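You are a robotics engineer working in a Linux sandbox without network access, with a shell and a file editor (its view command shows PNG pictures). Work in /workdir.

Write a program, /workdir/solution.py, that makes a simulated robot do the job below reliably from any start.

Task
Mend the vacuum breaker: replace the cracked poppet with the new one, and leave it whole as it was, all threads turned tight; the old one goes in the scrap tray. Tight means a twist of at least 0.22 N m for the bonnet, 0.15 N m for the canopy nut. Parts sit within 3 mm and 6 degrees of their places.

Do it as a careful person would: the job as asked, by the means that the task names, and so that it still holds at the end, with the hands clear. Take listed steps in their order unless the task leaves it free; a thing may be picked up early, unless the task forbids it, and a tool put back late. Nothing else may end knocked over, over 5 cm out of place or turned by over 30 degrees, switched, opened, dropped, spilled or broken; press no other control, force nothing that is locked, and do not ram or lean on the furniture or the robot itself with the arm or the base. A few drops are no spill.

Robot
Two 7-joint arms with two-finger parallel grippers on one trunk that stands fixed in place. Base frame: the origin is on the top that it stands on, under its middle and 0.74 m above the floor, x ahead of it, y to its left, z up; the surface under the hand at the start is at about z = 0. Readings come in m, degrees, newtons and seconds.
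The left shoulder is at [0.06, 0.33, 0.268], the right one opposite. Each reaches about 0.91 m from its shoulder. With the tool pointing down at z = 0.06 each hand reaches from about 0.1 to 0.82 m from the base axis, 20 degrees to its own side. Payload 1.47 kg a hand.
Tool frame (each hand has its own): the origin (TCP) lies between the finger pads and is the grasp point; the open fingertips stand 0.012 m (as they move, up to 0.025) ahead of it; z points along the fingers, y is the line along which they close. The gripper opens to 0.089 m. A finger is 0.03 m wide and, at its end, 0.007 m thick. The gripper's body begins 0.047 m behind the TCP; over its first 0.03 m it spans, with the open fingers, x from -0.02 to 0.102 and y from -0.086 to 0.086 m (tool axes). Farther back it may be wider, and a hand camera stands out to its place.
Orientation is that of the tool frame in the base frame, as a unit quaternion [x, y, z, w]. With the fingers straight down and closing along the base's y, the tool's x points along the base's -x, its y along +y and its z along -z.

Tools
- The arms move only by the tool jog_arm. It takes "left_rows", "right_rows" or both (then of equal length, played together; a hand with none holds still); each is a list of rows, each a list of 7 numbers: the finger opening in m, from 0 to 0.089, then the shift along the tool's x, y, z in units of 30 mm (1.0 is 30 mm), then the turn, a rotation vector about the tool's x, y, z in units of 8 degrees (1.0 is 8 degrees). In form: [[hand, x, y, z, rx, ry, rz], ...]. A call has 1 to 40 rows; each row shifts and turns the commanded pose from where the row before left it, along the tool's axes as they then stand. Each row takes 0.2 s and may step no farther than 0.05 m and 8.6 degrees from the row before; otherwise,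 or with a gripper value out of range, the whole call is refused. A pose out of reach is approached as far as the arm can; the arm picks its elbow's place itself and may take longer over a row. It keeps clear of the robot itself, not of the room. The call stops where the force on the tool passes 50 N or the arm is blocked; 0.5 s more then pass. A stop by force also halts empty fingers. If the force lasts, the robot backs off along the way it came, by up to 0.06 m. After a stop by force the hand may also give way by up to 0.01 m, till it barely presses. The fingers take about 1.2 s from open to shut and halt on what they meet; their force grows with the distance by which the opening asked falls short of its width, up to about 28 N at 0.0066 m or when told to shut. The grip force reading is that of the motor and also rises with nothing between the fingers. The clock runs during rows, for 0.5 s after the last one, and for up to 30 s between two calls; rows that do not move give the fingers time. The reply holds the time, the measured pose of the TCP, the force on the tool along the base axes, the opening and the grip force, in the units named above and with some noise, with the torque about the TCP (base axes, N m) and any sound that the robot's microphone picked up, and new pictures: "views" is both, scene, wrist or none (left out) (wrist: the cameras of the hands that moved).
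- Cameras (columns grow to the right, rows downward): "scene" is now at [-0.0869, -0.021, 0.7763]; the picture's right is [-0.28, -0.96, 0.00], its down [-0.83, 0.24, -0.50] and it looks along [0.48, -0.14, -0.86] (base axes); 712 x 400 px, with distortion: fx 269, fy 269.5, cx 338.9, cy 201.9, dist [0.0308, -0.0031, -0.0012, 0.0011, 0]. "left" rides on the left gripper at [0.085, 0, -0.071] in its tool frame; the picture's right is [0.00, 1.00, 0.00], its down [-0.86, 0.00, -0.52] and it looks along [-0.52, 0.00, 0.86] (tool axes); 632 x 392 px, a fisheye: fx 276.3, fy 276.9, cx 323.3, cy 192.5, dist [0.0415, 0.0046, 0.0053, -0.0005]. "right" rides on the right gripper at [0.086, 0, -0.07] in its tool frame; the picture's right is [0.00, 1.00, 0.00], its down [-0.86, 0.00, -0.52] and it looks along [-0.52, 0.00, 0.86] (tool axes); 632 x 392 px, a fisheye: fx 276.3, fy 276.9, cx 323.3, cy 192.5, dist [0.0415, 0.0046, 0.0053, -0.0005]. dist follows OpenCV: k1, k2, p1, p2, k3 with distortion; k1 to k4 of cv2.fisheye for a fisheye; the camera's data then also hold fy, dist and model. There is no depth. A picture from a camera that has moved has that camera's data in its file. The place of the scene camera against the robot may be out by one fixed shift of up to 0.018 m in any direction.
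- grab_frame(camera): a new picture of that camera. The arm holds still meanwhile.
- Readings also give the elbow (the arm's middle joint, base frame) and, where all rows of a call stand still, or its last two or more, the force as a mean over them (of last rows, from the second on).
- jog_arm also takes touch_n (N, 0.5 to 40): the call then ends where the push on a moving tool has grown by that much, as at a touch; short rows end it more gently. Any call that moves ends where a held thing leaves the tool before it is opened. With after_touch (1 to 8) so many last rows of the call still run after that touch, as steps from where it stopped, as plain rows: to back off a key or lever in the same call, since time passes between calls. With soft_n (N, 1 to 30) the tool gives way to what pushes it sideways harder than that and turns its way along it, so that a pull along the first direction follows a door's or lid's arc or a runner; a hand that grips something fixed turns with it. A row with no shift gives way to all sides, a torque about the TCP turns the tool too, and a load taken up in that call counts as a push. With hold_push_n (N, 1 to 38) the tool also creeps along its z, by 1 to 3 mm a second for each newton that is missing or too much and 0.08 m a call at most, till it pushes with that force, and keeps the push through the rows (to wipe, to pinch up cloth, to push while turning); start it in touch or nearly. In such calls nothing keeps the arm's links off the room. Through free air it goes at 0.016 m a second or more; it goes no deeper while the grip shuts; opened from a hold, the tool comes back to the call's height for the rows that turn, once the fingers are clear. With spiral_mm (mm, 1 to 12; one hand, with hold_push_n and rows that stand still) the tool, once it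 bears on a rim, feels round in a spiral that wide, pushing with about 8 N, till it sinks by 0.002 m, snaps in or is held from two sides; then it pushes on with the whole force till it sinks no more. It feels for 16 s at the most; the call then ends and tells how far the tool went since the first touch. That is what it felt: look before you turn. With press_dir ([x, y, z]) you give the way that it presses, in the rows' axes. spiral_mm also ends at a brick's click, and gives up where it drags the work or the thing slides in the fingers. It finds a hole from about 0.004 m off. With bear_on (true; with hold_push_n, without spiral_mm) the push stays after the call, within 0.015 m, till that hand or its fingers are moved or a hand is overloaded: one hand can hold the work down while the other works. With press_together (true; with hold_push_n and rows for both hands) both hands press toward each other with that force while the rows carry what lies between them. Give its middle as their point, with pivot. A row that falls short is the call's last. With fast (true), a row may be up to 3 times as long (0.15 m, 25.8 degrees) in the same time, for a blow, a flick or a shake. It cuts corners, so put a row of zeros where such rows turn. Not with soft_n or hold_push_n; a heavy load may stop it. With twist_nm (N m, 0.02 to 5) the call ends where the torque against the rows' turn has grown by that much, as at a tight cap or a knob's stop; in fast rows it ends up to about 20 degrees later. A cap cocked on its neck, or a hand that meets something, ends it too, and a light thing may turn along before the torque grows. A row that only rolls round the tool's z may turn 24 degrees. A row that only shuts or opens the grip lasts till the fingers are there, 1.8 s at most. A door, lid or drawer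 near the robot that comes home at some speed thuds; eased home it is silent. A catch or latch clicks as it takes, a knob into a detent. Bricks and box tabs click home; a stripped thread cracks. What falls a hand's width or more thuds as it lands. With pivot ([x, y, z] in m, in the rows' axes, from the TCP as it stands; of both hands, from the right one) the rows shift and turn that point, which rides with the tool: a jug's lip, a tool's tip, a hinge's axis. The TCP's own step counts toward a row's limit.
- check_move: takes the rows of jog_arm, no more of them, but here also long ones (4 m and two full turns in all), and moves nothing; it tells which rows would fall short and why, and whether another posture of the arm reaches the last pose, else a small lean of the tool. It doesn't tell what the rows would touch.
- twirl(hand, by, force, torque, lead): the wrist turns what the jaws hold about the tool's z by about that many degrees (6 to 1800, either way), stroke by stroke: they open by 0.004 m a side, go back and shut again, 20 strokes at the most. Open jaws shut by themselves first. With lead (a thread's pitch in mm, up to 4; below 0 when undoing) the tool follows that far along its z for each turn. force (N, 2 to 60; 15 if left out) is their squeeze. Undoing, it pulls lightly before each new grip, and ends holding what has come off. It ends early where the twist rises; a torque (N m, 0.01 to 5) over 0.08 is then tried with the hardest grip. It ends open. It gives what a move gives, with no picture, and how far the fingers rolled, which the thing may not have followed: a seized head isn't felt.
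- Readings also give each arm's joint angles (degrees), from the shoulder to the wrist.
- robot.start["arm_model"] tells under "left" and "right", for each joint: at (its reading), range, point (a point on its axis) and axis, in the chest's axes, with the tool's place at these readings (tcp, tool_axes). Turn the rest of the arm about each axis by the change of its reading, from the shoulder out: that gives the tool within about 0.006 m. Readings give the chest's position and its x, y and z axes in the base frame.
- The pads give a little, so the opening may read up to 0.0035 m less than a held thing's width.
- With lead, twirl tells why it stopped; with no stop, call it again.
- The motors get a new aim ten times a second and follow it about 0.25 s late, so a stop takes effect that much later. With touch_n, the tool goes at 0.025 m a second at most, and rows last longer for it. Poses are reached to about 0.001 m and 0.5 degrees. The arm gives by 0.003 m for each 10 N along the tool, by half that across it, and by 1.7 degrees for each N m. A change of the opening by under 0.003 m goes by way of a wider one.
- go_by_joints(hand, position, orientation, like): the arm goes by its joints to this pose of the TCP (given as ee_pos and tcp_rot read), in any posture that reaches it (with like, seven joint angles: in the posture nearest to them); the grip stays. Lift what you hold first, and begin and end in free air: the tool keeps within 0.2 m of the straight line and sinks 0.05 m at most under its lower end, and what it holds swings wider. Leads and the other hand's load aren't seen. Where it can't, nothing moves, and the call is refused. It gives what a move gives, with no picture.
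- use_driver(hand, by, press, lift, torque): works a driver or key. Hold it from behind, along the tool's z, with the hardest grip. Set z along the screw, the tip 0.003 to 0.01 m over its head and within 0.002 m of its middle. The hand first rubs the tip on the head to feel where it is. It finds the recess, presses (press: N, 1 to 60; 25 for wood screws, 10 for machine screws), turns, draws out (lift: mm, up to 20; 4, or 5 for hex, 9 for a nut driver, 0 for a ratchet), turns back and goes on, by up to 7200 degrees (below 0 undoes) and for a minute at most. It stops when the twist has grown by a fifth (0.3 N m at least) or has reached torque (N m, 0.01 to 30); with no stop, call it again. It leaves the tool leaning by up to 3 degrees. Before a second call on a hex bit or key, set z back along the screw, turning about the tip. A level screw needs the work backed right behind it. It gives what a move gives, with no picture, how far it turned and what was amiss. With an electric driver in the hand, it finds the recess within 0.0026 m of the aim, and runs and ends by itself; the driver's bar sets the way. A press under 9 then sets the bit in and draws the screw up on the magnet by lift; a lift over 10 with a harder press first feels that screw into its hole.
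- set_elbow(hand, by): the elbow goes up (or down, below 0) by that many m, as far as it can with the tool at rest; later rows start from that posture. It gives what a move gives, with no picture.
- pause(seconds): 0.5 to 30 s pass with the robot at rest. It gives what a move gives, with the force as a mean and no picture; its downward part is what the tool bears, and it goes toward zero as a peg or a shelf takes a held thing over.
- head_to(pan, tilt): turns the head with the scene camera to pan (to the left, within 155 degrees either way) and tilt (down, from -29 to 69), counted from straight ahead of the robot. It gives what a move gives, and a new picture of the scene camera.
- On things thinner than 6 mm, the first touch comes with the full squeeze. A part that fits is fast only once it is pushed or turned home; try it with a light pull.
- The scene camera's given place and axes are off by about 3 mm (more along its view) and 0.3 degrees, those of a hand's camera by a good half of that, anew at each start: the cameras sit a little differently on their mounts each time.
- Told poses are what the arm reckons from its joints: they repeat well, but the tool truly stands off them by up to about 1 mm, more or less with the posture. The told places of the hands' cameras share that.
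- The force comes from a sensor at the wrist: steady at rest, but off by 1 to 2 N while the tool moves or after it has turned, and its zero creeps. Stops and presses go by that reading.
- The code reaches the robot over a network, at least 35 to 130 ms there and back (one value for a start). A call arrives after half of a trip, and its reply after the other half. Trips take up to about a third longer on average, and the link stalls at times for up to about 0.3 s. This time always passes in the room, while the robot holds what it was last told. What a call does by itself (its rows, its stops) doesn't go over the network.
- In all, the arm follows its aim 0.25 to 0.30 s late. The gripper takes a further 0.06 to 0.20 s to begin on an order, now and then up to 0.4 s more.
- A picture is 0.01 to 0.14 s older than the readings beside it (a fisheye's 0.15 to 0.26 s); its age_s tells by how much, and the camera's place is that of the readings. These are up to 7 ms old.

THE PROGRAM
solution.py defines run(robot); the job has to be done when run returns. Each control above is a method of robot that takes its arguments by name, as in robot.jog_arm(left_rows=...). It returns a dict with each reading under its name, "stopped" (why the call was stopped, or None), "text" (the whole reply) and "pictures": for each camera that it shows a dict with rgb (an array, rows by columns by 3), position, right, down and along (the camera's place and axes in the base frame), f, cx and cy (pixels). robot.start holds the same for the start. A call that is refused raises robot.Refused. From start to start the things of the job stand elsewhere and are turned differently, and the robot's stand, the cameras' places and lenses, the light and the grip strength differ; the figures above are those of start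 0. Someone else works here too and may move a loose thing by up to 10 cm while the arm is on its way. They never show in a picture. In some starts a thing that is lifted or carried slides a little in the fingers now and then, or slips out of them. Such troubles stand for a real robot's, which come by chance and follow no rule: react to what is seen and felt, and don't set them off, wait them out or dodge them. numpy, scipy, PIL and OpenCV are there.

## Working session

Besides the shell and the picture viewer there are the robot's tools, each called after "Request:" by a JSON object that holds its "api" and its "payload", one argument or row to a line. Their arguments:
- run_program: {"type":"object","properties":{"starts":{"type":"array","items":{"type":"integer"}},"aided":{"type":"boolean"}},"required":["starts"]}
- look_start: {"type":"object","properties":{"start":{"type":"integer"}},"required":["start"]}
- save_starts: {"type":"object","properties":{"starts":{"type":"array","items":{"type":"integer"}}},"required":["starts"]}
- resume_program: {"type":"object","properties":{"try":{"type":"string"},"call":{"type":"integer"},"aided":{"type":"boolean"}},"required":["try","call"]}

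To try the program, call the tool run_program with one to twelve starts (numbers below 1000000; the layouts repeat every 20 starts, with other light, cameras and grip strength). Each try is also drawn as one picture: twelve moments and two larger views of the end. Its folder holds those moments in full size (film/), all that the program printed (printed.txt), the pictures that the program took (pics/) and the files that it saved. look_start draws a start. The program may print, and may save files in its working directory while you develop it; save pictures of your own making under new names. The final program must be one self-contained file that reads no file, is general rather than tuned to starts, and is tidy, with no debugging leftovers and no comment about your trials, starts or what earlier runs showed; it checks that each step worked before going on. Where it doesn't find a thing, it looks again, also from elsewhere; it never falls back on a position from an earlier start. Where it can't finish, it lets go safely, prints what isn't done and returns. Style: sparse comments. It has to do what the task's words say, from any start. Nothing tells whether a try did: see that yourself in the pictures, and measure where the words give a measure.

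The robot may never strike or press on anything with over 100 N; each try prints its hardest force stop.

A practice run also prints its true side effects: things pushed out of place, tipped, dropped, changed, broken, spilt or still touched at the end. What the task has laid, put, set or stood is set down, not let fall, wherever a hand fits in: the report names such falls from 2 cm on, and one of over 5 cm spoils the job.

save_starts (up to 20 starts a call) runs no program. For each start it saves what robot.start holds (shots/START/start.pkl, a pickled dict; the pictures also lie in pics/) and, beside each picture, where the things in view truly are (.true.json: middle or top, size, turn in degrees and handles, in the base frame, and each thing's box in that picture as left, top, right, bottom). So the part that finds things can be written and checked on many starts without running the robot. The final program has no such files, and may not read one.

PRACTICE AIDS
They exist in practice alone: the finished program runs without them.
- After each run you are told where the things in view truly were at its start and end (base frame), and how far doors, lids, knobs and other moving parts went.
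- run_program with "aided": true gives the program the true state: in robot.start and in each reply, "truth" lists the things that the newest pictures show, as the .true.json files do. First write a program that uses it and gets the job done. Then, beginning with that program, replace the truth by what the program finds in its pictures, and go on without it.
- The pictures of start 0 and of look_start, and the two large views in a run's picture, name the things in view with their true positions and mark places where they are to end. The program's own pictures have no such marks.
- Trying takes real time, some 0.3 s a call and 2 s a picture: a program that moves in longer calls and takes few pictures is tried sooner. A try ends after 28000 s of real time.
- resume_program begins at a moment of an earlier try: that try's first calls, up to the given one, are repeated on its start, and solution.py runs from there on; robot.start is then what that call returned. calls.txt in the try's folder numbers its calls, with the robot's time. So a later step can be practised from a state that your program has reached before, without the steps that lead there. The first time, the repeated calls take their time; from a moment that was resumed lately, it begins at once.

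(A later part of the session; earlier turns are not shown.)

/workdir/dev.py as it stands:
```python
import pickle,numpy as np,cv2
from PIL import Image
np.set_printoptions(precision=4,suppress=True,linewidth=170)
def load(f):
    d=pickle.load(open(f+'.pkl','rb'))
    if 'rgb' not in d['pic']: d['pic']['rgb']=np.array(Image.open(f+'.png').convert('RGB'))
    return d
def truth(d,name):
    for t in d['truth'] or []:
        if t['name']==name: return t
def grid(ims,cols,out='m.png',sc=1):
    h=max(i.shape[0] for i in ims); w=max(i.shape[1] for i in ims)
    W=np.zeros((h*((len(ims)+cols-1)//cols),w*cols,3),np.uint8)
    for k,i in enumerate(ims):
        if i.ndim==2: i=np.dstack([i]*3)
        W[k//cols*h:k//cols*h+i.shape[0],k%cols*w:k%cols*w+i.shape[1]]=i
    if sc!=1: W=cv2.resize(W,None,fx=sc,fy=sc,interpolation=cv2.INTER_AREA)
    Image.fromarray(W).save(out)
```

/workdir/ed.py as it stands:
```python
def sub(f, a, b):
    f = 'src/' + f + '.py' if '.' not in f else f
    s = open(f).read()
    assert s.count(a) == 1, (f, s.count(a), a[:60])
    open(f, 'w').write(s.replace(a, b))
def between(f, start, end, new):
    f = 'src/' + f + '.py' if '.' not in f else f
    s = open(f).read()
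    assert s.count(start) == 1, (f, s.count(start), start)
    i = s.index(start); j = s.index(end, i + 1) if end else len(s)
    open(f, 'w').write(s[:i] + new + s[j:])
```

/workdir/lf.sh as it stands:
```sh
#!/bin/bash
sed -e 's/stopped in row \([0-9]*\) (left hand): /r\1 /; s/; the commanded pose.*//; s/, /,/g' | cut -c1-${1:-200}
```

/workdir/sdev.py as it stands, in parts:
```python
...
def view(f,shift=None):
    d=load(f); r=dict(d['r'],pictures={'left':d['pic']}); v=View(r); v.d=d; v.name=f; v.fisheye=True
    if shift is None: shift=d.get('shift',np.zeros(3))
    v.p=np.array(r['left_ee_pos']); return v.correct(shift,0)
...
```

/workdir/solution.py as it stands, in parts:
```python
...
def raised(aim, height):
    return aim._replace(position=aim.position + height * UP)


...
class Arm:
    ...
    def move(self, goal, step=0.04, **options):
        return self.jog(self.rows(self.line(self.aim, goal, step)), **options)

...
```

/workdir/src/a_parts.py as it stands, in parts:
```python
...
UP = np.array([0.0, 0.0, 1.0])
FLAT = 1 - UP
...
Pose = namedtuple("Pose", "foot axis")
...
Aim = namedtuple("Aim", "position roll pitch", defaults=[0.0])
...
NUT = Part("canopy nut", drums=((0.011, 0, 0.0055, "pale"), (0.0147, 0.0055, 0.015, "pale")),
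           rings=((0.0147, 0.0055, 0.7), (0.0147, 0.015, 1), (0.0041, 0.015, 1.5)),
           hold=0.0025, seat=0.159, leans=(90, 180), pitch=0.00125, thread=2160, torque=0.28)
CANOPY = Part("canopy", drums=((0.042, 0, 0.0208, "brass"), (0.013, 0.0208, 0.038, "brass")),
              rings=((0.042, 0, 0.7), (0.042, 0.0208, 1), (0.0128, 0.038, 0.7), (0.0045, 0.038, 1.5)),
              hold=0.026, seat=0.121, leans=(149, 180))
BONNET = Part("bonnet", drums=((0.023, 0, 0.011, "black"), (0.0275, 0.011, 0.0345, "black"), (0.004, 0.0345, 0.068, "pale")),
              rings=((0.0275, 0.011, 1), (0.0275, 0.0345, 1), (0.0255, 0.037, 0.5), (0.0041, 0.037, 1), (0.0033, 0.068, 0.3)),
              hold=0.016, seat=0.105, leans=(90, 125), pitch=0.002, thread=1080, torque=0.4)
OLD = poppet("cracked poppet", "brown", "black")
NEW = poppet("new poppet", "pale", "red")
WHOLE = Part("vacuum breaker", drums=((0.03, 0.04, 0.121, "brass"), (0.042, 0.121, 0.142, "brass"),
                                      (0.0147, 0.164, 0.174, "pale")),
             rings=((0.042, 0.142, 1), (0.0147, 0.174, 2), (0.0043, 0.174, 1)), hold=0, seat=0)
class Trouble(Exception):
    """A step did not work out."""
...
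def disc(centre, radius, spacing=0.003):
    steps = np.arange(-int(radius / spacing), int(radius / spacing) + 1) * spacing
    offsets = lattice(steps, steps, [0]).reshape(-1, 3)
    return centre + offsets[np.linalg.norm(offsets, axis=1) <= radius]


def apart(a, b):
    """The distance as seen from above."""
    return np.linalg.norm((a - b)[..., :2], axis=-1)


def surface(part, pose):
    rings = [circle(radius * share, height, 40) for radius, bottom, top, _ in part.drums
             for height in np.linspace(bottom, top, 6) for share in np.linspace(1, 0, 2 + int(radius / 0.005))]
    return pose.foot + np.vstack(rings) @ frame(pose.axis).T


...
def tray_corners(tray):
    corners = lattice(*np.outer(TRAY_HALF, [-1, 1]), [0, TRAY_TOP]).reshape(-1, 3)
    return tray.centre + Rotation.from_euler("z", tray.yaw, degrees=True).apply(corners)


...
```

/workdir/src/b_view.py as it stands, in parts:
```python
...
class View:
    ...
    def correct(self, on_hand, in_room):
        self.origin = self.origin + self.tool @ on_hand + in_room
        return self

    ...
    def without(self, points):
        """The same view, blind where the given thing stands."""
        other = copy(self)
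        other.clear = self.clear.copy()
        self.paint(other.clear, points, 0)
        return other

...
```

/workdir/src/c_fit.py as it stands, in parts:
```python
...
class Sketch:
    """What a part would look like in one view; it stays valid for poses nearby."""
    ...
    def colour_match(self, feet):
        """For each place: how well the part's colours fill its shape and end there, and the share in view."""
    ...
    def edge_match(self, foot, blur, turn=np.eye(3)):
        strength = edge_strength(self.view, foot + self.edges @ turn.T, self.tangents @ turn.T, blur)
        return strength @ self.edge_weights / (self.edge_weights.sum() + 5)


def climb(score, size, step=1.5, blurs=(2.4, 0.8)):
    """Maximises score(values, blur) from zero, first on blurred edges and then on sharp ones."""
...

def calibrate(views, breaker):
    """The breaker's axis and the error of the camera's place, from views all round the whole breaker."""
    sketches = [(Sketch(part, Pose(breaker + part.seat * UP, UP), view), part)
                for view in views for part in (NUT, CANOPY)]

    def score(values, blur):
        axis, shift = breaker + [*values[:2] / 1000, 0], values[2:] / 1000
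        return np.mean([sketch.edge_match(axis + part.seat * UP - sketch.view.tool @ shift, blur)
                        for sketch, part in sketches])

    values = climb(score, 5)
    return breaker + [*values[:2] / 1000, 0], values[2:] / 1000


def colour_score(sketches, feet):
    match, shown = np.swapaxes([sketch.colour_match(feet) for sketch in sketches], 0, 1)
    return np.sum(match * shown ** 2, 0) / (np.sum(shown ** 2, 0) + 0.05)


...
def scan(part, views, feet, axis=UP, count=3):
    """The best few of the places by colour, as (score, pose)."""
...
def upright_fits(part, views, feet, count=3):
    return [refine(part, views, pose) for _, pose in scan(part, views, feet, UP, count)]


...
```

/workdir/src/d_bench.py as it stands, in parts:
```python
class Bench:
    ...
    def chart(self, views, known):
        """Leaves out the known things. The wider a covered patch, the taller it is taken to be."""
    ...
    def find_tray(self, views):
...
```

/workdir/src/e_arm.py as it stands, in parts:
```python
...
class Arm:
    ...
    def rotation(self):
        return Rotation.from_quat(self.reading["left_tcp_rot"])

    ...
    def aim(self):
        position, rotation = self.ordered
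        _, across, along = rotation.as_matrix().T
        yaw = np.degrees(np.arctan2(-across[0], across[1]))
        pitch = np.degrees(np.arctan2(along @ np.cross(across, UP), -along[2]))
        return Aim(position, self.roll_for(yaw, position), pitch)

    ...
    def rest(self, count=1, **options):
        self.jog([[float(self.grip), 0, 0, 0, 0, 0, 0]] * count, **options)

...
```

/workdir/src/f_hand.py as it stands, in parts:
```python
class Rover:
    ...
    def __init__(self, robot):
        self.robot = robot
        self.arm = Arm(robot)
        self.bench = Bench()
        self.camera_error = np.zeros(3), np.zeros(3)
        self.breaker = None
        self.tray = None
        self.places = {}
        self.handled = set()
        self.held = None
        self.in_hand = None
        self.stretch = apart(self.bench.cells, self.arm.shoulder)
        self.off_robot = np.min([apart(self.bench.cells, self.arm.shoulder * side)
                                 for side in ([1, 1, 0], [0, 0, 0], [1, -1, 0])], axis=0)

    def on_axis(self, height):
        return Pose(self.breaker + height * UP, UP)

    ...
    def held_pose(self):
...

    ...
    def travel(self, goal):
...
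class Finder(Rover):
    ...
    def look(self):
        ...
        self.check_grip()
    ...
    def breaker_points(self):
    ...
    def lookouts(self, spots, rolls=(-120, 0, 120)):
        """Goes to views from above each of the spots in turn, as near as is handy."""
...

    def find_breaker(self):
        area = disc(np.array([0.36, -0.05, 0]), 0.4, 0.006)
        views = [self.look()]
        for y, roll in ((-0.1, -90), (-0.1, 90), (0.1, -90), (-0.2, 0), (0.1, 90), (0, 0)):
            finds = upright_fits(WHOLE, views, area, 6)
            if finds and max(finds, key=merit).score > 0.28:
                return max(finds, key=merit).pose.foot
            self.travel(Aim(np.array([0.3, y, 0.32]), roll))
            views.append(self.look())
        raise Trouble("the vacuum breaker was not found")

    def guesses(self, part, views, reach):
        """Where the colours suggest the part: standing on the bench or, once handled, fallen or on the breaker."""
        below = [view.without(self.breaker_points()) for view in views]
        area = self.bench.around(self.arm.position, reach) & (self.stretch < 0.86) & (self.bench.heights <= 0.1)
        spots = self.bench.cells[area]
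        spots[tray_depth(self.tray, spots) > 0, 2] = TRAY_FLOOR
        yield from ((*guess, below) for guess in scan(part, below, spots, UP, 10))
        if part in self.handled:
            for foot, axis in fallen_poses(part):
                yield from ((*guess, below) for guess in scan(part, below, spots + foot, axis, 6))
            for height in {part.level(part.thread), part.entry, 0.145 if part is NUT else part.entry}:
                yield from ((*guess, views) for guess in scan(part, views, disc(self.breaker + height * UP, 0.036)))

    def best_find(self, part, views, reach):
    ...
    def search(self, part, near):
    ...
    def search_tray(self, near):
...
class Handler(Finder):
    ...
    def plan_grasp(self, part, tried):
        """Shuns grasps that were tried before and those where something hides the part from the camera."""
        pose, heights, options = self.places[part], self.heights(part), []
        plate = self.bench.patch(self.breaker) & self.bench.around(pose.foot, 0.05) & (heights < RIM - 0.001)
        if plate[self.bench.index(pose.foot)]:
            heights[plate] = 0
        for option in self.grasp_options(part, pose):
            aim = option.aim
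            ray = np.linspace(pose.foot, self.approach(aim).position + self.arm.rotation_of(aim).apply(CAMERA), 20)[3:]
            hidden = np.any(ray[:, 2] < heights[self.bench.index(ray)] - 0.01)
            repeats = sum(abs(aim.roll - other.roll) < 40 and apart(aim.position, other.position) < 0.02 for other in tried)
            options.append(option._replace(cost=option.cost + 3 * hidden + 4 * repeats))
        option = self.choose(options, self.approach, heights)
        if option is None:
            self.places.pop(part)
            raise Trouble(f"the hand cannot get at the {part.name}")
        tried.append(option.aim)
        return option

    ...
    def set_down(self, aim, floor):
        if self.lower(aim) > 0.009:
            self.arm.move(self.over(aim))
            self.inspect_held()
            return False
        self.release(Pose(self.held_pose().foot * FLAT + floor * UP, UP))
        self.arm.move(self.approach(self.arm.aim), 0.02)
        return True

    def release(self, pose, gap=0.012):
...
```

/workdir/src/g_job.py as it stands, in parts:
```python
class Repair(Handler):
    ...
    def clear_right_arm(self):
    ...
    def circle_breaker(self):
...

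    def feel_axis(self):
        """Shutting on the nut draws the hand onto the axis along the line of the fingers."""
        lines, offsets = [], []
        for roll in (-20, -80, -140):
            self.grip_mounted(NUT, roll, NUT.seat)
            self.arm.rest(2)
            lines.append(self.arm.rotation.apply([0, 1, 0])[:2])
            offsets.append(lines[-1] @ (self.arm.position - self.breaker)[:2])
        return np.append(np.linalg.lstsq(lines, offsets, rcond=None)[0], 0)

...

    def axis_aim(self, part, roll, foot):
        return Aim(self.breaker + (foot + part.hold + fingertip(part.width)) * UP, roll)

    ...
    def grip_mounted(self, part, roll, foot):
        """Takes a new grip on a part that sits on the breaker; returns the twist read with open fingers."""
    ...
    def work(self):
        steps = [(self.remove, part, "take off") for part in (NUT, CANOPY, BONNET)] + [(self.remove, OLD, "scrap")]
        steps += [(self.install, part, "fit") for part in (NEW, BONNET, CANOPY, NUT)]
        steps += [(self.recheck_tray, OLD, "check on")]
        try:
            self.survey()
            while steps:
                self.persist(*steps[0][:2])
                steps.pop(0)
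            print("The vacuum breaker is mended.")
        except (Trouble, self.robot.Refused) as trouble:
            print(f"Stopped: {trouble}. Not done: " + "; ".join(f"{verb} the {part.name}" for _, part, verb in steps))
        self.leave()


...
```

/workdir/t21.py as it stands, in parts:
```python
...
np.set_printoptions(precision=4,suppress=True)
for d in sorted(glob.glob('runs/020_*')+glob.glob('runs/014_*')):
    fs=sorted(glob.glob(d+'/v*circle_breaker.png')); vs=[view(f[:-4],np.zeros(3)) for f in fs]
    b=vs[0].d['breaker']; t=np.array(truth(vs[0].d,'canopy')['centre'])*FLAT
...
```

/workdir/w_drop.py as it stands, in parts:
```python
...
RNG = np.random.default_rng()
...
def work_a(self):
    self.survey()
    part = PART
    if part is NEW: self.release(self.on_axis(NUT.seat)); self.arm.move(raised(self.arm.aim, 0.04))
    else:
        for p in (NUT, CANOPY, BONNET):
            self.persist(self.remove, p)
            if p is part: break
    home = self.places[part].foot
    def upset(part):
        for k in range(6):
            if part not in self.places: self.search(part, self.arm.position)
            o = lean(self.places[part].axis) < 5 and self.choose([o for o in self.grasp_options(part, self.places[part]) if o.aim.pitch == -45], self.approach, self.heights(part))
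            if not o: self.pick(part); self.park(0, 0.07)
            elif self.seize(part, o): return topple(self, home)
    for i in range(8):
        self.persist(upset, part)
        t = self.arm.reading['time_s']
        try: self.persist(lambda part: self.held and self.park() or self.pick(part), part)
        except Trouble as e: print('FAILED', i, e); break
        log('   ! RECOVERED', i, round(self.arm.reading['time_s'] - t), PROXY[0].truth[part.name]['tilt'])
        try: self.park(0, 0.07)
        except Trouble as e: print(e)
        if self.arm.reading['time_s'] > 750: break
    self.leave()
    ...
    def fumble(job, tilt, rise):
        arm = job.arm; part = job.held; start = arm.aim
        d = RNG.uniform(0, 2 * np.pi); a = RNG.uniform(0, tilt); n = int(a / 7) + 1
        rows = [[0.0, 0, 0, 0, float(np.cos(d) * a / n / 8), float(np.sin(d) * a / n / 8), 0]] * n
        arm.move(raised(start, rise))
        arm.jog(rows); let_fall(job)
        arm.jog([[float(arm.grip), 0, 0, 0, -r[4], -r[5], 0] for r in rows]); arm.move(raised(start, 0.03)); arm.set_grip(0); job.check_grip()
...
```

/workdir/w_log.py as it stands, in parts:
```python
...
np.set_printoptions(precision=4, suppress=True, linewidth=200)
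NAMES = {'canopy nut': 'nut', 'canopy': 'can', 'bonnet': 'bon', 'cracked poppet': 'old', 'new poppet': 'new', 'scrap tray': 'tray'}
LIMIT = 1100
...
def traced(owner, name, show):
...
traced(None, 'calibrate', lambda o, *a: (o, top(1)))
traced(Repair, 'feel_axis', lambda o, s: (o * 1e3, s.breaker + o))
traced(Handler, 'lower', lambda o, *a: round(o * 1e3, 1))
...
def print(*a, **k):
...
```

```bash
cd /workdir && cat > t22.py <<'E'
from sdev import *
import sys
from multiprocessing import Pool
np.set_printoptions(precision=4,suppress=True)
cv2.setNumThreads(1)
def cal(views, breaker, mode):
    sketches = [(Sketch(part, Pose(breaker + part.seat * UP, UP), view), part) for view in views for part in (NUT, CANOPY)]
    def score(values, blur):
        axis, shift = breaker + [*values[:2] / 1000, 0], values[2:] / 1000
        feet=[axis + part.seat * UP - sketch.view.tool @ shift for sketch, part in sketches]
        if mode=='col' and blur>3: return np.mean([s.colour_match(f[None])[0][0] for (s,_),f in zip(sketches,feet)])-2e-4*values[2:]@values[2:]
        return np.mean([s.edge_match(f, blur) for (s,_),f in zip(sketches,feet)])
    v=climb(score,5,1.5,{'old':(2.4,0.8),'col':(6,2.4,0.8),'blur':(6,2.4,0.8)}[mode])
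    return breaker + [*v[:2] / 1000, 0], v[2:] / 1000, score(v,0.8)
def job(d):
    fs=sorted(glob.glob(d+'/v*circle_breaker.png')); vs=[view(f[:-4],np.zeros(3)) for f in fs]
    b=vs[0].d['breaker']; t=np.array(truth(vs[0].d,'canopy')['centre'])*FLAT
    p=scan(WHOLE,vs,disc(b,0.02),UP,1)[0][1].foot
    a,sh,s=cal(vs,p,'col'); out=f"{d[5:]} {((a-t)*1e3).round(1)[:2]} shift {(sh*1e3).round(1)} s {s:.2f} |"
    rng=np.random.default_rng(1+len(d)+int(b[0]*1e5)); res=[]
    for k in range(6):
        e=rng.normal(0,[0.004,0.004,0.005]); ws=[copy(v).correct(sh-e,0) for v in vs]
        c,p=scan(WHOLE,ws,disc(b,0.02),UP,1)[0]
        res.append([np.linalg.norm(cal(ws,p.foot,m)[1]-e)*1e3 for m in ('old','col','blur')]+[c])
    res=np.array(res)
    return out+f" bad {(res[:,:3]>0.8).sum(0)} worst {res[:,:3].max(0).round(1)} colmin {res[:,3].min():.2f}"
with Pool(4) as P:
    for o in P.map(job,sorted(glob.glob('runs/020_*')+glob.glob('runs/014_*'))): print(o)
E
nproc; time OMP_NUM_THREADS=1 python3 t22.py
```

```text
2
014_start0 [0.4 1.7] shift [-2.4  0.2  0.1] s 0.54 | bad [1 0 1] worst [10.7  0.2 13.2] colmin 0.54
014_start1 [ 1.5 -0.3] shift [ 0.7  0.8 -3.1] s 0.50 | bad [0 0 1] worst [0.6 0.2 0.8] colmin 0.55
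014_start13 [-1.9  1.3] shift [-0.   0.6 -5.4] s 0.53 | bad [1 0 0] worst [4.7 0.4 0.3] colmin 0.67
014_start16 [0.5 0.2] shift [-0.8  0.8 -1.3] s 0.54 | bad [0 0 0] worst [0.3 0.2 0.6] colmin 0.59
014_start17 [-0.6  1.2] shift [ 1.8  0.5 -4.8] s 0.52 | bad [0 0 0] worst [0.5 0.3 0.4] colmin 0.67
014_start18 [-0.7 -0.2] shift [ 1.  -1.1  0.3] s 0.49 | bad [1 0 1] worst [14.3  0.4 12.9] colmin 0.54
014_start3 [-0.6  0.7] shift [-0.5 -0.1 -0. ] s 0.56 | bad [1 0 0] worst [13.6  0.1  0.1] colmin 0.61
014_start4 [1.4 0.6] shift [ 0.5 -1.1  1. ] s 0.53 | bad [0 0 0] worst [0.4 0.7 0.5] colmin 0.69
014_start5 [-0.4  1.2] shift [-1.  -0.5  0.9] s 0.53 | bad [2 0 0] worst [14.3  0.2  0.7] colmin 0.62
014_start6 [-1.5  0.7] shift [ 0.5 -0.8 -3.9] s 0.54 | bad [2 0 0] worst [8.2 0.2 0.2] colmin 0.60
014_start8 [-1.2 -0.1] shift [ 3.   1.2 -5.5] s 0.50 | bad [2 3 0] worst [11.1  1.1  0.8] colmin 0.70
014_start9 [1.6 0.4] shift [ 0.2 -0.7  0.9] s 0.53 | bad [1 0 0] worst [10.2  0.2  0.4] colmin 0.61
020_start10 [-0.   1.3] shift [ 0.8 -0.6 -4.8] s 0.51 | bad [2 0 0] worst [12.1  0.3  0.3] colmin 0.62
020_start12 [-1.  -1.2] shift [-0.2  1.9 -2.9] s 0.53 | bad [0 0 0] worst [0.3 0.4 0.4] colmin 0.67
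020_start14 [-2.5  0.4] shift [-0.4  1.4 -3.7] s 0.56 | bad [2 0 0] worst [9.4 0.2 0.3] colmin 0.68
020_start15 [-0.8  1.5] shift [-0.4  0.4 -0.6] s 0.54 | bad [1 0 0] worst [4.5 0.4 0.2] colmin 0.57
020_start18 [-0.8 -0. ] shift [ 0.9 -0.9  0.4] s 0.49 | bad [1 0 1] worst [14.5  0.5 12.5] colmin 0.54
020_start19 [-0.1  2.2] shift [-1.5  0.5 -1.2] s 0.55 | bad [1 0 0] worst [10.5  0.7  0.5] colmin 0.65
020_start20 [1.  1.5] shift [-3.2 -0.3  1. ] s 0.54 | bad [1 0 0] worst [10.3  0.5  0.3] colmin 0.63
020_start21 [-0.1 -1.3] shift [-0.9  2.   1. ] s 0.54 | bad [1 0 0] worst [3.9 0.3 0.5] colmin 0.68
020_start22 [ 0.4 -0.4] shift [-0.4  2.4 -0.1] s 0.52 | bad [0 0 0] worst [0.3 0.2 0.4] colmin 0.59
020_start23 [-0.5  1.4] shift [-0.   0.8 -3.4] s 0.52 | bad [1 0 0] worst [3.9 0.3 0.3] colmin 0.67
020_start24 [ 1.1 -0.3] shift [-3.7 -0.  -2.5] s 0.54 | bad [1 0 0] worst [8.3 0.3 0.5] colmin 0.61
020_start25 [-0.3  1.7] shift [ 0.  -0.  -0.2] s 0.54 | bad [0 0 0] worst [0.5 0.2 0.4] colmin 0.59
real	2m23.371s
user	4m23.907s
sys	0m1.977s
```

```bash
cd /workdir && python3 - <<'E'
from ed import *
between('c_fit', 'def calibrate(views, breaker):', 'def colour_score(', '''def calibrate(views, breaker):
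    """From views all round the whole breaker: its axis, the error of the camera's place and how well they fit."""
    sketches = [(Sketch(part, Pose(breaker + part.seat * UP, UP), view), part)
                for view in views for part in (NUT, CANOPY)]

    def score(values, blur):
        axis, shift = breaker + [*values[:2] / 1000, 0], values[2:] / 1000
        placed = [(sketch, axis + part.seat * UP - sketch.view.tool @ shift) for sketch, part in sketches]
        if blur > 3:
            return np.mean([sketch.colour_match(foot[None])[0] for sketch, foot in placed]) - 200 * shift @ shift
        return np.mean([sketch.edge_match(foot, blur) for sketch, foot in placed])

    values = climb(score, 5, blurs=(6, 2.4, 0.8))
    return breaker + [*values[:2] / 1000, 0], values[2:] / 1000, score(values, 0.8)


''')
between('g_job', '    def feel_axis(self):', '    def axis_aim(', '''    def locate(self, whole):
        self.clear_right_arm()
        self.breaker = self.find_breaker()
        self.views = self.circle_breaker()
        for _, rough in scan(whole, self.views, disc(self.breaker, 0.03)):
            axis, on_hand, quality = calibrate(self.views, rough.foot)
            if quality > 0.33:
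                self.breaker, self.camera_error = axis, (on_hand, np.zeros(3))
                self.views = [view.correct(*self.camera_error) for view in self.views]
                self.places = {part: self.on_axis(part.seat) for part in (OLD, BONNET, CANOPY, NUT)}
                return
        raise Trouble(f"the {whole.name} does not look as expected")

    def survey(self, spare):
        front, views = self.breaker - [0.14, 0, 0], []
        for spot, rolls in ((front + [0, 0.1, 0], [-90]), (front - [0, 0.07, 0], [0, 100])):
            views += [self.look() for _ in self.lookouts([spot], rolls)]
        far = self.views[:4] + views
        self.tray = self.bench.find_tray([view.without(self.breaker_points()) for view in far])
        self.tray = self.tray or self.search_tray(front)
        find = self.best_find(spare, far, 0.6)
        if find:
            self.places[spare] = find.pose
        else:
            self.search(spare, front)
        known = self.breaker_points(), tray_corners(self.tray), surface(spare, self.places[spare])
        self.bench.chart(self.views + views, known)

    def feel_axis(self, part):
        """Shutting on the part draws the hand onto the axis along the line of the fingers."""
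        lines, offsets = [], []
        for roll in (-20, -80, -140):
            self.grip_mounted(part, roll, part.seat)
            self.arm.rest(2)
            lines.append(self.arm.rotation.apply([0, 1, 0])[:2])
            offsets.append(lines[-1] @ (self.arm.position - self.breaker)[:2])
        shift = np.append(np.linalg.lstsq(lines, offsets, rcond=None)[0], 0)
        on_hand, in_room = self.camera_error
        self.breaker, self.camera_error = self.breaker + shift, (on_hand, in_room + shift)

''')
sub('g_job', '''        steps = [(self.remove, part, "take off") for part in (NUT, CANOPY, BONNET)] + [(self.remove, OLD, "scrap")]
''', '''        steps = [(self.locate, WHOLE, "find"), (self.survey, NEW, "find"), (self.feel_axis, NUT, "grip")]
        steps += [(self.remove, part, "take off") for part in (NUT, CANOPY, BONNET)] + [(self.remove, OLD, "scrap")]
''')
sub('g_job', '''            self.survey()
            while''', '''            while''')
sub('f_hand', '''        self.breaker = None
''', '''        self.views = []
        self.breaker = None
''')
between('f_hand', '    def find_breaker(self):', '    def guesses(', '''    def find_breaker(self):
        area = disc(np.array([0.36, -0.05, 0]), 0.4, 0.006)
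        for y, roll in ((-0.1, -90), (-0.1, 90), (0.1, -90), (-0.2, 0), (0.1, 90), (0, 0)):
            find = max(upright_fits(WHOLE, [self.look()], area, 6), key=merit, default=None)
            if find and find.score > 0.28:
                return find.pose.foot
            self.travel(Aim(np.array([0.3, y, 0.32]), roll))
        raise Trouble("the vacuum breaker was not found")

''')
sub('f_hand', '''        self.handled = set()
''', '''        self.rolls = {}
        self.handled = set()
''')
sub('f_hand', '''            options.append(option._replace(cost=option.cost + 3 * hidden + 4 * repeats))
''', '''            turned = abs(aim.roll - self.rolls.get(part, aim.roll)) > 5
            options.append(option._replace(cost=option.cost + 3 * hidden + 4 * repeats + 0.7 * turned))
''')
sub('f_hand', '''"""Shuns grasps that were tried before and those where something hides the part from the camera."""''', '''"""Shuns grasps that were tried before, hide the part from the camera or would put it back turned."""''')
sub('f_hand', '''        self.release(Pose(self.held_pose().foot * FLAT + floor * UP, UP))
''', '''        self.rolls[self.held] = aim.roll
        self.release(Pose(self.held_pose().foot * FLAT + floor * UP, UP))
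''')
sub('w_log.py', "traced(Repair, 'feel_axis', lambda o, s: (o * 1e3, s.breaker + o))", "traced(Repair, 'feel_axis', lambda o, s, p: (s.camera_error[1] * 1e3, s.breaker))")
sub('w_log.py', "'scrap tray': 'tray'}", "'scrap tray': 'tray', 'vacuum breaker': 'x'}")
sub('w_drop.py', "    self.survey()\n", "    self.locate(WHOLE); self.survey(NEW); self.feel_axis(NUT)\n")
E
for s in 14 18 23; do grep -B3 -A12 'not in the fingers' runs/020_start$s/log.txt | grep -E 'STOP|best_find|!' | sed 's/ q7 [-0-9.]*//; s/ Tz [-0-9.]*//' | ./lf.sh 200; done; grep -h 'plan_grasp\|placing' runs/020_start2[012]/log.txt | ./lf.sh 100 | head -16; ls shots | wc -l
```

```text
   ! Trying again: the canopy is not in the fingers.
   # best_find canopy mid [ 0.2239 -0.1713  0.019 ] lean 0 err [-1.1  0.7  0. ] tilt 0 s0.62 c0.95 e0.56 (0.68 c0.93 e0.63 [ 0.225 -0.17  -0.002] l2) (0.62 c0.95 e0.56 [ 0.224 -0.171  0.   ] l0) (0.47
   ! Trying again: the canopy nut is not in the fingers.
   # best_find canopy nut mid [ 0.4199 -0.0734  0.174 ] lean 0 err [-0.1 -0.4  0. ] tilt 0 s0.61 c0.77 e0.66 (0.61 c0.77 e0.66 [ 0.42  -0.073  0.167] l1) (0.61 c0.77 e0.66 [ 0.42  -0.073  0.166] l0) (
84 168.3 nut park.travel [0.2756,-0.1345,0.1164] F [0.15,-0.53,0.75] o 0.0  nut:[0.282,-0.132,0.008],131,0 STOP r37 the held thing left the tool
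   ! Trying again: the canopy nut is not in the fingers.
   # best_find canopy nut mid [ 0.2823 -0.1316  0.0075] lean 0 err [ 0.3  0.4 -0.5] tilt 0 s0.46 c0.84 e0.47 (0.64 c0.84 e0.65 [ 0.283 -0.131  0.   ] l6) (0.47 c0.86 e0.47 [ 0.282 -0.133  0.022] l174)
   # placing_aim (array([ 0.28 ,-0.245, 0.   ]),0,(-30,0)) cpu 0.1
   # placing_aim (array([ 0.195,-0.08 , 0.   ]),0,(0,0)) cpu 0.1
   # placing_aim (array([0.19 ,0.075,0.   ]),0,(15,0)) cpu 0.1
   # placing_aim (array([ 0.31 ,-0.135, 0.004]),0,(-15,0)) cpu 0.1
   # plan_grasp (array([ 0.1446,-0.1964, 0.065 ]),0,0,0.034,np.float64(0.0),False) cpu 0.2
   # plan_grasp (array([ 0.1172,-0.1243, 0.065 ]),0,0,0.034,np.float64(0.0),False) cpu 0.2
   # plan_grasp (array([0.189 ,0.0745,0.0378]),-150,0,0.075,np.float64(0.0),False) cpu 0.2
   # plan_grasp (array([ 0.1945,-0.0803, 0.0509]),-105,0,0.046,np.float64(0.0),False) cpu 0.2
   # plan_grasp (array([ 0.2805,-0.2451, 0.0272]),-60,0,0.049,np.float64(0.0),False) cpu 0.2
   # placing_aim (array([0.35 ,0.015,0.   ]),0,(150,0)) cpu 0.1
   # placing_aim (array([ 0.325,-0.23 , 0.   ]),0,(0,0)) cpu 0.1
   # placing_aim (array([ 0.175,-0.16 , 0.   ]),0,(0,0)) cpu 0.1
   # placing_aim (array([ 0.25 ,-0.055, 0.004]),0,(0,0)) cpu 0.1
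   # plan_grasp (array([ 0.2293,-0.2352, 0.065 ]),0,0,0.034,np.float64(0.0),False) cpu 0.2
   # plan_grasp (array([ 0.1749,-0.161 , 0.0378]),-75,0,0.075,np.float64(0.0),False) cpu 0.2
   # plan_grasp (array([ 0.3247,-0.231 , 0.0509]),-105,0,0.046,np.float64(0.0),False) cpu 0.2
20
```

```bash
cd /workdir && for s in 14 18; do grep -B5 'not in the fingers' runs/020_start$s/log.txt | sed 's/ q7 [-0-9.]*//; s/ Tz [-0-9.]*//' | ./lf.sh 170; done; cat > t23.py <<'E'
from sdev import *
np.set_printoptions(precision=4,suppress=True)
area = disc(np.array([0.36, -0.05, 0]), 0.4, 0.006)
for d in sorted(glob.glob('runs/020_*')+glob.glob('runs/014_*')):
    o=[]
    for f in sorted(glob.glob(d+'/v*find_breaker.png')):
        v=view(f[:-4],np.zeros(3)); t=truth(v.d,'canopy'); t=np.array(t['centre'])*FLAT if t else np.zeros(3)
        fi=sorted(upright_fits(WHOLE,[v],area,6),key=merit)[::-1]
        o.append([(round(float(f.score),2),int(apart(f.pose.foot,t)*1e3)) for f in fi[:2]])
    print(d[5:],o,end=' ; ')
E
python3 t23.py
```

```text
218 433.9 can pick.seize.move [0.2203,-0.1611,0.0508] F [-0.1,0.4,0.4] o 0.046   
219 434.7 can pick.seize.sight.bench_view.look.rest [0.2204,-0.1612,0.0512] F [-0.19,0.29,0.3] o 0.046   
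   # sight canopy mid [ 0.2204 -0.1606  0.019 ] lean 0 err [-0.6  0.4  0. ] tilt 0 (0.69 c0.92 e0.64 [ 0.22  -0.161  0.   ] l0) cpu 0.2
220 436.3 can pick.seize.set_grip.rest [0.2204,-0.1611,0.0511] F [-0.11,0.33,0.44] o 0.0261  can:[0.221,-0.162,0.019],-115,0  
221 437.6 can pick.seize.move [0.2206,-0.1609,0.1101] F [-0.3,0.0,-0.2] o 0.0  can:[0.225,-0.172,0.019],-113,0  
   ! Trying again: the canopy is not in the fingers.
78 146.0 nut take_off.unscrew.grip_mounted.turn [0.4204,-0.0732,0.1991] F [0.0,1.3,2.4] o 0.0415   
79 146.8 nut take_off.unscrew.grip_mounted.move [0.4198,-0.0733,0.1933] F [-0.1,1.3,2.0] o 0.0412   
80 148.2 nut take_off.unscrew.grip_mounted.set_grip.rest [0.4198,-0.0734,0.1934] F [-0.1,1.03,2.08] o 0.0301   
81 152.5 nut take_off.unscrew.turn [0.4204,-0.0735,0.1993] F [0.0,0.7,-0.3] o 0.0301  nut:[0.42,-0.073,0.179],31,0  
82 153.9 nut take_off.move [0.4201,-0.0733,0.2189] F [0.1,-0.3,-0.2] o 0.0043  nut:[0.42,-0.073,0.174],29,0  
   ! Trying again: the canopy nut is not in the fingers.
014_start0 [[(0.35, 2), (0.14, 204)]] ; 014_start1 [[(0.46, 2), (0.14, 2)]] ; 014_start13 [[(0.53, 4), (0.11, 207)]] ; 014_start16 [[(0.44, 0), (0.12, 179)]] ; 014_start17 [[(0.38, 3), (0.16, 236)]] ; 014_start18 [[(0.47, 0), (0.11, 18)]] ; 014_start3 [[(0.34, 1), (0.2, 2)]] ; 014_start4 [[(0.56, 1), (0.15, 257)]] ; 014_start5 [[(0.42, 1), (0.13, 31)]] ; 014_start6 [[(0.49, 4), (0.14, 4)]] ; 014_start8 [[(0.36, 0), (0.18, 170)]] ; 014_start9 [[(0.57, 1), (0.15, 284)]] ; 020_start10 [[(0.43, 4), (0.13, 130)]] ; 020_start12 [[(0.54, 2), (0.11, 234)]] ; 020_start14 [[(0.53, 5), (0.14, 23)]] ; 020_start15 [[(0.48, 1), (0.18, 16)]] ; 020_start18 [[(0.47, 0), (0.11, 18)]] ; 020_start19 [[(0.41, 3), (0.15, 3)]] ; 020_start20 [[(0.32, 2), (0.1, 213)]] ; 020_start21 [[(0.41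, 4), (0.18, 15)]] ; 020_start22 [[(0.42, 2), (0.13, 239)]] ; 020_start23 [[(0.37, 2), (0.14, 164)]] ; 020_start24 [[(0.47, 4), (0.13, 266)]] ; 020_start25 [[(0.43, 1), (0.14, 244)]] ; 
```

```bash
cd /workdir && python3 - <<'E'
from ed import *
sub('f_hand','if find and find.score > 0.28:','if find and find.score > 0.24:')
sub('w_drop.py','''        arm.move(raised(start, rise))
''','''        arm.move(start._replace(position=start.position + np.append(RNG.normal(0, 0.003, 2), rise)))
''')
E
(cat src/*.py w_log.py; echo "MODE='b'; P_TOP=0.6; P_BENCH=0.3"; cat w_drop.py) > solution.py; python3 -c "import ast;ast.parse(open('solution.py').read())"
```

```text
(no output)
```

Request:
{"api": "run_program", "payload": {
  "starts": [24,26,27,28,29,30],
  "aided": true
}}

```text
start 24: the program ran to its end; ended at 1500 s after 490 calls; force stops 0; side effects: vb poppet is still touched; picture: runs/021_start24/film.png
truly, at the start (base frame, m): new poppet middle [0.438, -0.078, 0.029], turned -21.0 degrees; canopy middle [0.37, -0.073, 0.14], turned -90.0 degrees; canopy nut middle [0.37, -0.073, 0.167], turned -90.0 degrees; scrap top [0.216, -0.042, 0.004], turned 151.0 degrees; faucet handle middle [0.375, 0.092, 0.017], turned -90.0 degrees; leaflet middle [0.591, -0.263, 0.133], turned -87.0 degrees; blue cartridge middle [0.295, 0.092, 0.025], turned -90.0 degrees; red button middle [0.375, 0.167, 0.008], turned -90.0 degrees; bonnet nut middle [0.295, 0.167, 0.011], turned -90.0 degrees; spout cap middle [0.45, 0.162, 0.01], turned -90.0 degrees; handle flange middle [0.215, 0.092, 0.019], turned -90.0 degrees; scrap tray middle [0.216, -0.042, 0.014], turned 151.0 degrees
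truly, at the end (base frame, m): new poppet middle [0.37, -0.074, 0.164], turned -132.0 degrees; canopy middle [0.256, -0.195, 0.019], turned -109.0 degrees; bonnet middle [0.161, -0.141, 0.034], turned -145.0 degrees; canopy nut middle [0.304, 0.025, 0.008], turned -37.0 degrees; cracked poppet middle [0.22, -0.043, 0.033], turned -104.0 degrees; scrap top [0.216, -0.042, 0.004], turned 151.0 degrees; faucet handle middle [0.375, 0.092, 0.017], turned -90.0 degrees; scrap tray middle [0.216, -0.042, 0.014], turned 151.0 degrees; blue cartridge middle [0.295, 0.092, 0.025], turned -90.0 degrees; handle flange middle [0.215, 0.092, 0.019], turned -90.0 degrees; red button middle [0.375, 0.167, 0.008], turned -90.0 degrees; leaflet middle [0.591, -0.263, 0.133], turned -87.0 degrees; spout cap middle [0.45, 0.162, 0.01], turned -90.0 degrees; bonnet nut middle [0.295, 0.167, 0.011], turned -90.0 degrees; seat seal middle [0.215, 0.167, 0.005], turned -90.0 degrees
Trying again: the canopy is not in the fingers.
Trying again: the cracked poppet is not in the fingers.
Trying again: the cracked poppet was not found.
Trying again: the cracked poppet was not found.
Trying again: the cracked poppet was not found.
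Trying again: the new poppet is not in the fingers.
Trying again: the new poppet is not in the fingers.
                                                   ^^^^^^^^^^^^^^^^^^^^^^
<run_path>.Halt: watchdog

start 26: the program ran to its end; ended at 1354 s after 368 calls; force stops 0; side effects: none; picture: runs/021_start26/film.png
truly, at the start (base frame, m): new poppet middle [0.198, -0.185, 0.029], turned -113.0 degrees; canopy middle [0.37, -0.073, 0.14], turned -90.0 degrees; bonnet middle [0.37, -0.073, 0.139], turned -90.0 degrees; canopy nut middle [0.37, -0.073, 0.167], turned -90.0 degrees; scrap top [0.242, -0.029, 0.004], turned -81.0 degrees; leaflet middle [0.577, -0.251, 0.133], turned -88.0 degrees; faucet handle middle [0.375, 0.092, 0.017], turned -90.0 degrees; spout cap middle [0.45, 0.162, 0.01], turned -90.0 degrees; red button middle [0.375, 0.167, 0.008], turned -90.0 degrees; blue cartridge middle [0.295, 0.092, 0.025], turned -90.0 degrees; bonnet nut middle [0.295, 0.167, 0.011], turned -90.0 degrees
truly, at the end (base frame, m): new poppet middle [0.198, -0.185, 0.029], turned -113.0 degrees; canopy middle [0.285, -0.24, 0.019], turned -107.0 degrees; bonnet middle [0.269, -0.141, 0.034], turned 152.0 degrees; canopy nut middle [0.334, 0.03, 0.008], turned 28.0 degrees; cracked poppet middle [0.369, -0.073, 0.104], turned -86.0 degrees; scrap top [0.242, -0.029, 0.004], turned -81.0 degrees; handle flange middle [0.215, 0.092, 0.019], turned -90.0 degrees; blue cartridge middle [0.295, 0.092, 0.025], turned -90.0 degrees; seat seal middle [0.215, 0.167, 0.005], turned -90.0 degrees; bonnet nut middle [0.295, 0.167, 0.011], turned -90.0 degrees; scrap tray middle [0.242, -0.029, 0.014], turned -81.0 degrees; faucet handle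 middle [0.375, 0.092, 0.017], turned -90.0 degrees; red button middle [0.375, 0.167, 0.008], turned -90.0 degrees; swivel spout middle [0.235, 0.34, 0.053], turned 0.0 degrees; spout cap middle [0.45, 0.162, 0.01], turned -90.0 degrees; spout rest middle [0.235, 0.377, 0.025], turned -90.0 degrees
Trying again: the cracked poppet is not in the fingers.
Trying again: the cracked poppet was not found.
Trying again: the cracked poppet was not found.
Trying again: the cracked poppet was not found.
Stopped: the cracked poppet was not found. Not done: scrap the cracked poppet; fit the new poppet; fit the bonnet; fit the canopy; fit the canopy nut; check on the cracked poppet

start 27: the program ran to its end; ended at 1507 s after 369 calls; force stops 0; side effects: none; picture: runs/021_start27/film.png
truly, at the start (base frame, m): new poppet middle [0.245, -0.295, 0.029], turned -170.0 degrees; canopy middle [0.42, -0.173, 0.14], turned -90.0 degrees; canopy nut middle [0.42, -0.173, 0.167], turned -90.0 degrees; scrap top [0.28, -0.123, 0.004], turned -90.0 degrees; faucet handle middle [0.425, -0.008, 0.017], turned -90.0 degrees; blue cartridge middle [0.345, -0.008, 0.025], turned -90.0 degrees; handle flange middle [0.265, -0.008, 0.019], turned -90.0 degrees; bonnet nut middle [0.345, 0.067, 0.011], turned -90.0 degrees; red button middle [0.425, 0.067, 0.008], turned -90.0 degrees; scrap tray middle [0.28, -0.123, 0.014], turned -90.0 degrees; spout cap middle [0.5, 0.062, 0.01], turned -90.0 degrees; seat seal middle [0.265, 0.067, 0.005], turned -90.0 degrees; swivel spout middle [0.285, 0.24, 0.053], turned 0.0 degrees; leaflet middle [0.638, -0.274, 0.133], turned -92.0 degrees
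truly, at the end (base frame, m): new poppet middle [0.245, -0.295, 0.029], turned -170.0 degrees; canopy middle [0.16, -0.156, 0.019], turned 54.0 degrees; bonnet middle [0.381, -0.06, 0.034], turned 146.0 degrees; canopy nut middle [0.325, -0.231, 0.008], turned -110.0 degrees; cracked poppet middle [0.421, -0.173, 0.104], turned -67.0 degrees; scrap top [0.28, -0.123, 0.004], turned -90.0 degrees; scrap tray middle [0.28, -0.123, 0.014], turned -90.0 degrees; handle flange middle [0.265, -0.008, 0.019], turned -90.0 degrees; blue cartridge middle [0.345, -0.008, 0.025], turned -90.0 degrees; faucet handle middle [0.425, -0.008, 0.017], turned -90.0 degrees; seat seal middle [0.265, 0.067, 0.005], turned -90.0 degrees; bonnet nut middle [0.345, 0.067, 0.011], turned -90.0 degrees; leaflet middle [0.638, -0.274, 0.133], turned -92.0 degrees; red button middle [0.425, 0.067, 0.008], turned -90.0 degrees; spout cap middle [0.5, 0.062, 0.01], turned -90.0 degrees
Trying again: the canopy nut is not in the fingers.
Trying again: the bonnet is not in the fingers.
Trying again: the hand cannot get at the bonnet.
Trying again: the hand cannot get at the bonnet.
Trying again: the hand cannot get at the bonnet.
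Trying again: the cracked poppet is not in the fingers.
                                                   ^^^^^^^^^^^^^^^^^^^^^^
<run_path>.Halt: watchdog

start 28: the program ran to its end; ended at 585 s after 299 calls; force stops 0; side effects: none; picture: runs/021_start28/film.png
truly, at the start (base frame, m): new poppet middle [0.17, -0.28, 0.029], turned -40.0 degrees; canopy middle [0.37, -0.173, 0.14], turned -90.0 degrees; canopy nut middle [0.37, -0.173, 0.167], turned -90.0 degrees; scrap top [0.23, -0.123, 0.004], turned -90.0 degrees; faucet handle middle [0.375, -0.008, 0.017], turned -90.0 degrees; blue cartridge middle [0.295, -0.008, 0.025], turned -90.0 degrees; handle flange middle [0.215, -0.008, 0.019], turned -90.0 degrees; bonnet nut middle [0.295, 0.067, 0.011], turned -90.0 degrees; red button middle [0.375, 0.067, 0.008], turned -90.0 degrees; scrap tray middle [0.23, -0.123, 0.014], turned -90.0 degrees; leaflet middle [0.59, -0.26, 0.133], turned -87.0 degrees; seat seal middle [0.215, 0.067, 0.005], turned -90.0 degrees; spout cap middle [0.45, 0.062, 0.01], turned -90.0 degrees
truly, at the end (base frame, m): canopy middle [0.106, -0.169, 0.019], turned -117.0 degrees; bonnet middle [0.37, -0.173, 0.139], turned -120.0 degrees; canopy nut middle [0.274, -0.23, 0.008], turned 144.0 degrees; cracked poppet middle [0.23, -0.124, 0.033], turned -87.0 degrees; scrap top [0.23, -0.123, 0.004], turned -90.0 degrees; scrap tray middle [0.23, -0.123, 0.014], turned -90.0 degrees; handle flange middle [0.215, -0.008, 0.019], turned -90.0 degrees; blue cartridge middle [0.295, -0.008, 0.025], turned -90.0 degrees; seat seal middle [0.215, 0.067, 0.005], turned -90.0 degrees; bonnet nut middle [0.295, 0.067, 0.011], turned -90.0 degrees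; faucet handle middle [0.375, -0.008, 0.017], turned -90.0 degrees; red button middle [0.375, 0.067, 0.008], turned -90.0 degrees; swivel spout middle [0.235, 0.24, 0.053], turned 0.0 degrees; spout cap middle [0.45, 0.062, 0.01], turned -90.0 degrees
Trying again: the cracked poppet is not in the fingers.
Trying again: the new poppet is not in the fingers.
Stopped: row 1 steps farther than a row can; nothing moved. Not done: fit the canopy; fit the canopy nut; check on the cracked poppet
The hand could not be drawn back fully: the canopy is not in the fingers.

start 29: the program ran to its end; ended at 916 s after 328 calls; force stops 0; side effects: none; picture: runs/021_start29/film.png
truly, at the start (base frame, m): new poppet middle [0.377, 0.017, 0.029], turned 30.0 degrees; canopy middle [0.37, -0.073, 0.14], turned -90.0 degrees; canopy nut middle [0.37, -0.073, 0.167], turned -90.0 degrees; scrap top [0.262, -0.021, 0.004], turned -125.0 degrees; faucet handle middle [0.375, 0.092, 0.017], turned -90.0 degrees; red button middle [0.375, 0.167, 0.008], turned -90.0 degrees; blue cartridge middle [0.295, 0.092, 0.025], turned -90.0 degrees; bonnet nut middle [0.295, 0.167, 0.011], turned -90.0 degrees; spout cap middle [0.45, 0.162, 0.01], turned -90.0 degrees; handle flange middle [0.215, 0.092, 0.019], turned -90.0 degrees; leaflet middle [0.569, -0.261, 0.133], turned -88.0 degrees; seat seal middle [0.215, 0.167, 0.005], turned -90.0 degrees; scrap tray middle [0.262, -0.021, 0.014], turned -125.0 degrees; swivel spout middle [0.235, 0.34, 0.053], turned 0.0 degrees; leaflet middle [0.591, 0.367, 0.133], turned -90.0 degrees; spout rest middle [0.235, 0.377, 0.025], turned -90.0 degrees
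truly, at the end (base frame, m): new poppet middle [0.377, 0.017, 0.029], turned 30.0 degrees; canopy middle [0.385, -0.076, 0.158], turned -99.0 degrees; bonnet middle [0.37, -0.073, 0.139], turned -90.0 degrees; canopy nut middle [0.28, -0.141, 0.008], turned 130.0 degrees; scrap top [0.262, -0.021, 0.004], turned -125.0 degrees; handle flange middle [0.215, 0.092, 0.019], turned -90.0 degrees; blue cartridge middle [0.295, 0.092, 0.025], turned -90.0 degrees; seat seal middle [0.215, 0.167, 0.005], turned -90.0 degrees; bonnet nut middle [0.295, 0.167, 0.011], turned -90.0 degrees; scrap tray middle [0.262, -0.021, 0.014], turned -125.0 degrees; faucet handle middle [0.375, 0.092, 0.017], turned -90.0 degrees; red button middle [0.375, 0.167, 0.008], turned -90.0 degrees; swivel spout middle [0.235, 0.34, 0.053], turned 0.0 degrees; spout cap middle [0.45, 0.162, 0.01], turned -90.0 degrees; spout rest middle [0.235, 0.377, 0.025], turned -90.0 degrees
Trying again: the canopy is not in the fingers.
Trying again: the canopy was not found.
Trying again: the canopy was not found.
Trying again: the canopy was not found.
Stopped: the canopy was not found. Not done: take off the canopy; take off the bonnet; scrap the cracked poppet; fit the new poppet; fit the bonnet; fit the canopy; fit the canopy nut; check on the cracked poppet

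start 30: the program ran to its end; ended at 1501 s after 616 calls; force stops 0; side effects: none; picture: runs/021_start30/film.png
truly, at the start (base frame, m): new poppet middle [0.28, -0.236, 0.029], turned -118.0 degrees; canopy middle [0.42, -0.173, 0.14], turned -90.0 degrees; bonnet middle [0.42, -0.173, 0.139], turned -90.0 degrees; canopy nut middle [0.42, -0.173, 0.167], turned -90.0 degrees; scrap top [0.28, -0.123, 0.004], turned -90.0 degrees; faucet handle middle [0.425, -0.008, 0.017], turned -90.0 degrees; blue cartridge middle [0.345, -0.008, 0.025], turned -90.0 degrees; handle flange middle [0.265, -0.008, 0.019], turned -90.0 degrees; bonnet nut middle [0.345, 0.067, 0.011], turned -90.0 degrees; red button middle [0.425, 0.067, 0.008], turned -90.0 degrees; spout cap middle [0.5, 0.062, 0.01], turned -90.0 degrees; scrap tray middle [0.28, -0.123, 0.014], turned -90.0 degrees; seat seal middle [0.265, 0.067, 0.005], turned -90.0 degrees; leaflet middle [0.59, -0.231, 0.133], turned -89.0 degrees; swivel spout middle [0.285, 0.24, 0.053], turned 0.0 degrees
truly, at the end (base frame, m): canopy middle [0.42, -0.174, 0.14], turned -98.0 degrees; bonnet middle [0.42, -0.173, 0.139], turned 111.0 degrees; canopy nut middle [0.381, -0.066, 0.008], turned 178.0 degrees; cracked poppet middle [0.28, -0.127, 0.033], turned -130.0 degrees; scrap top [0.28, -0.123, 0.004], turned -90.0 degrees; leaflet middle [0.59, -0.231, 0.133], turned -89.0 degrees; scrap tray middle [0.28, -0.123, 0.014], turned -90.0 degrees; faucet handle middle [0.425, -0.008, 0.017], turned -90.0 degrees; blue cartridge middle [0.345, -0.008, 0.025], turned -90.0 degrees; handle flange middle [0.265, -0.008, 0.019], turned -90.0 degrees; red button middle [0.425, 0.067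, 0.008], turned -90.0 degrees; spout cap middle [0.5, 0.062, 0.01], turned -90.0 degrees; bonnet nut middle [0.345, 0.067, 0.011], turned -90.0 degrees; seat seal middle [0.265, 0.067, 0.005], turned -90.0 degrees
Trying again: the canopy nut is not in the fingers.
Trying again: the bonnet is not in the fingers.
Trying again: the cracked poppet is not in the fingers.
Trying again: the bonnet is not in the fingers.
Trying again: the bonnet is not in the fingers.
Trying again: the bonnet could not be picked up.
Trying again: the bonnet does not go in.
Trying again: the canopy is not in the fingers.
                                                   ^^^^^^^^^^^^^^^^^^^^^^
<run_path>.Halt: watchdog
```

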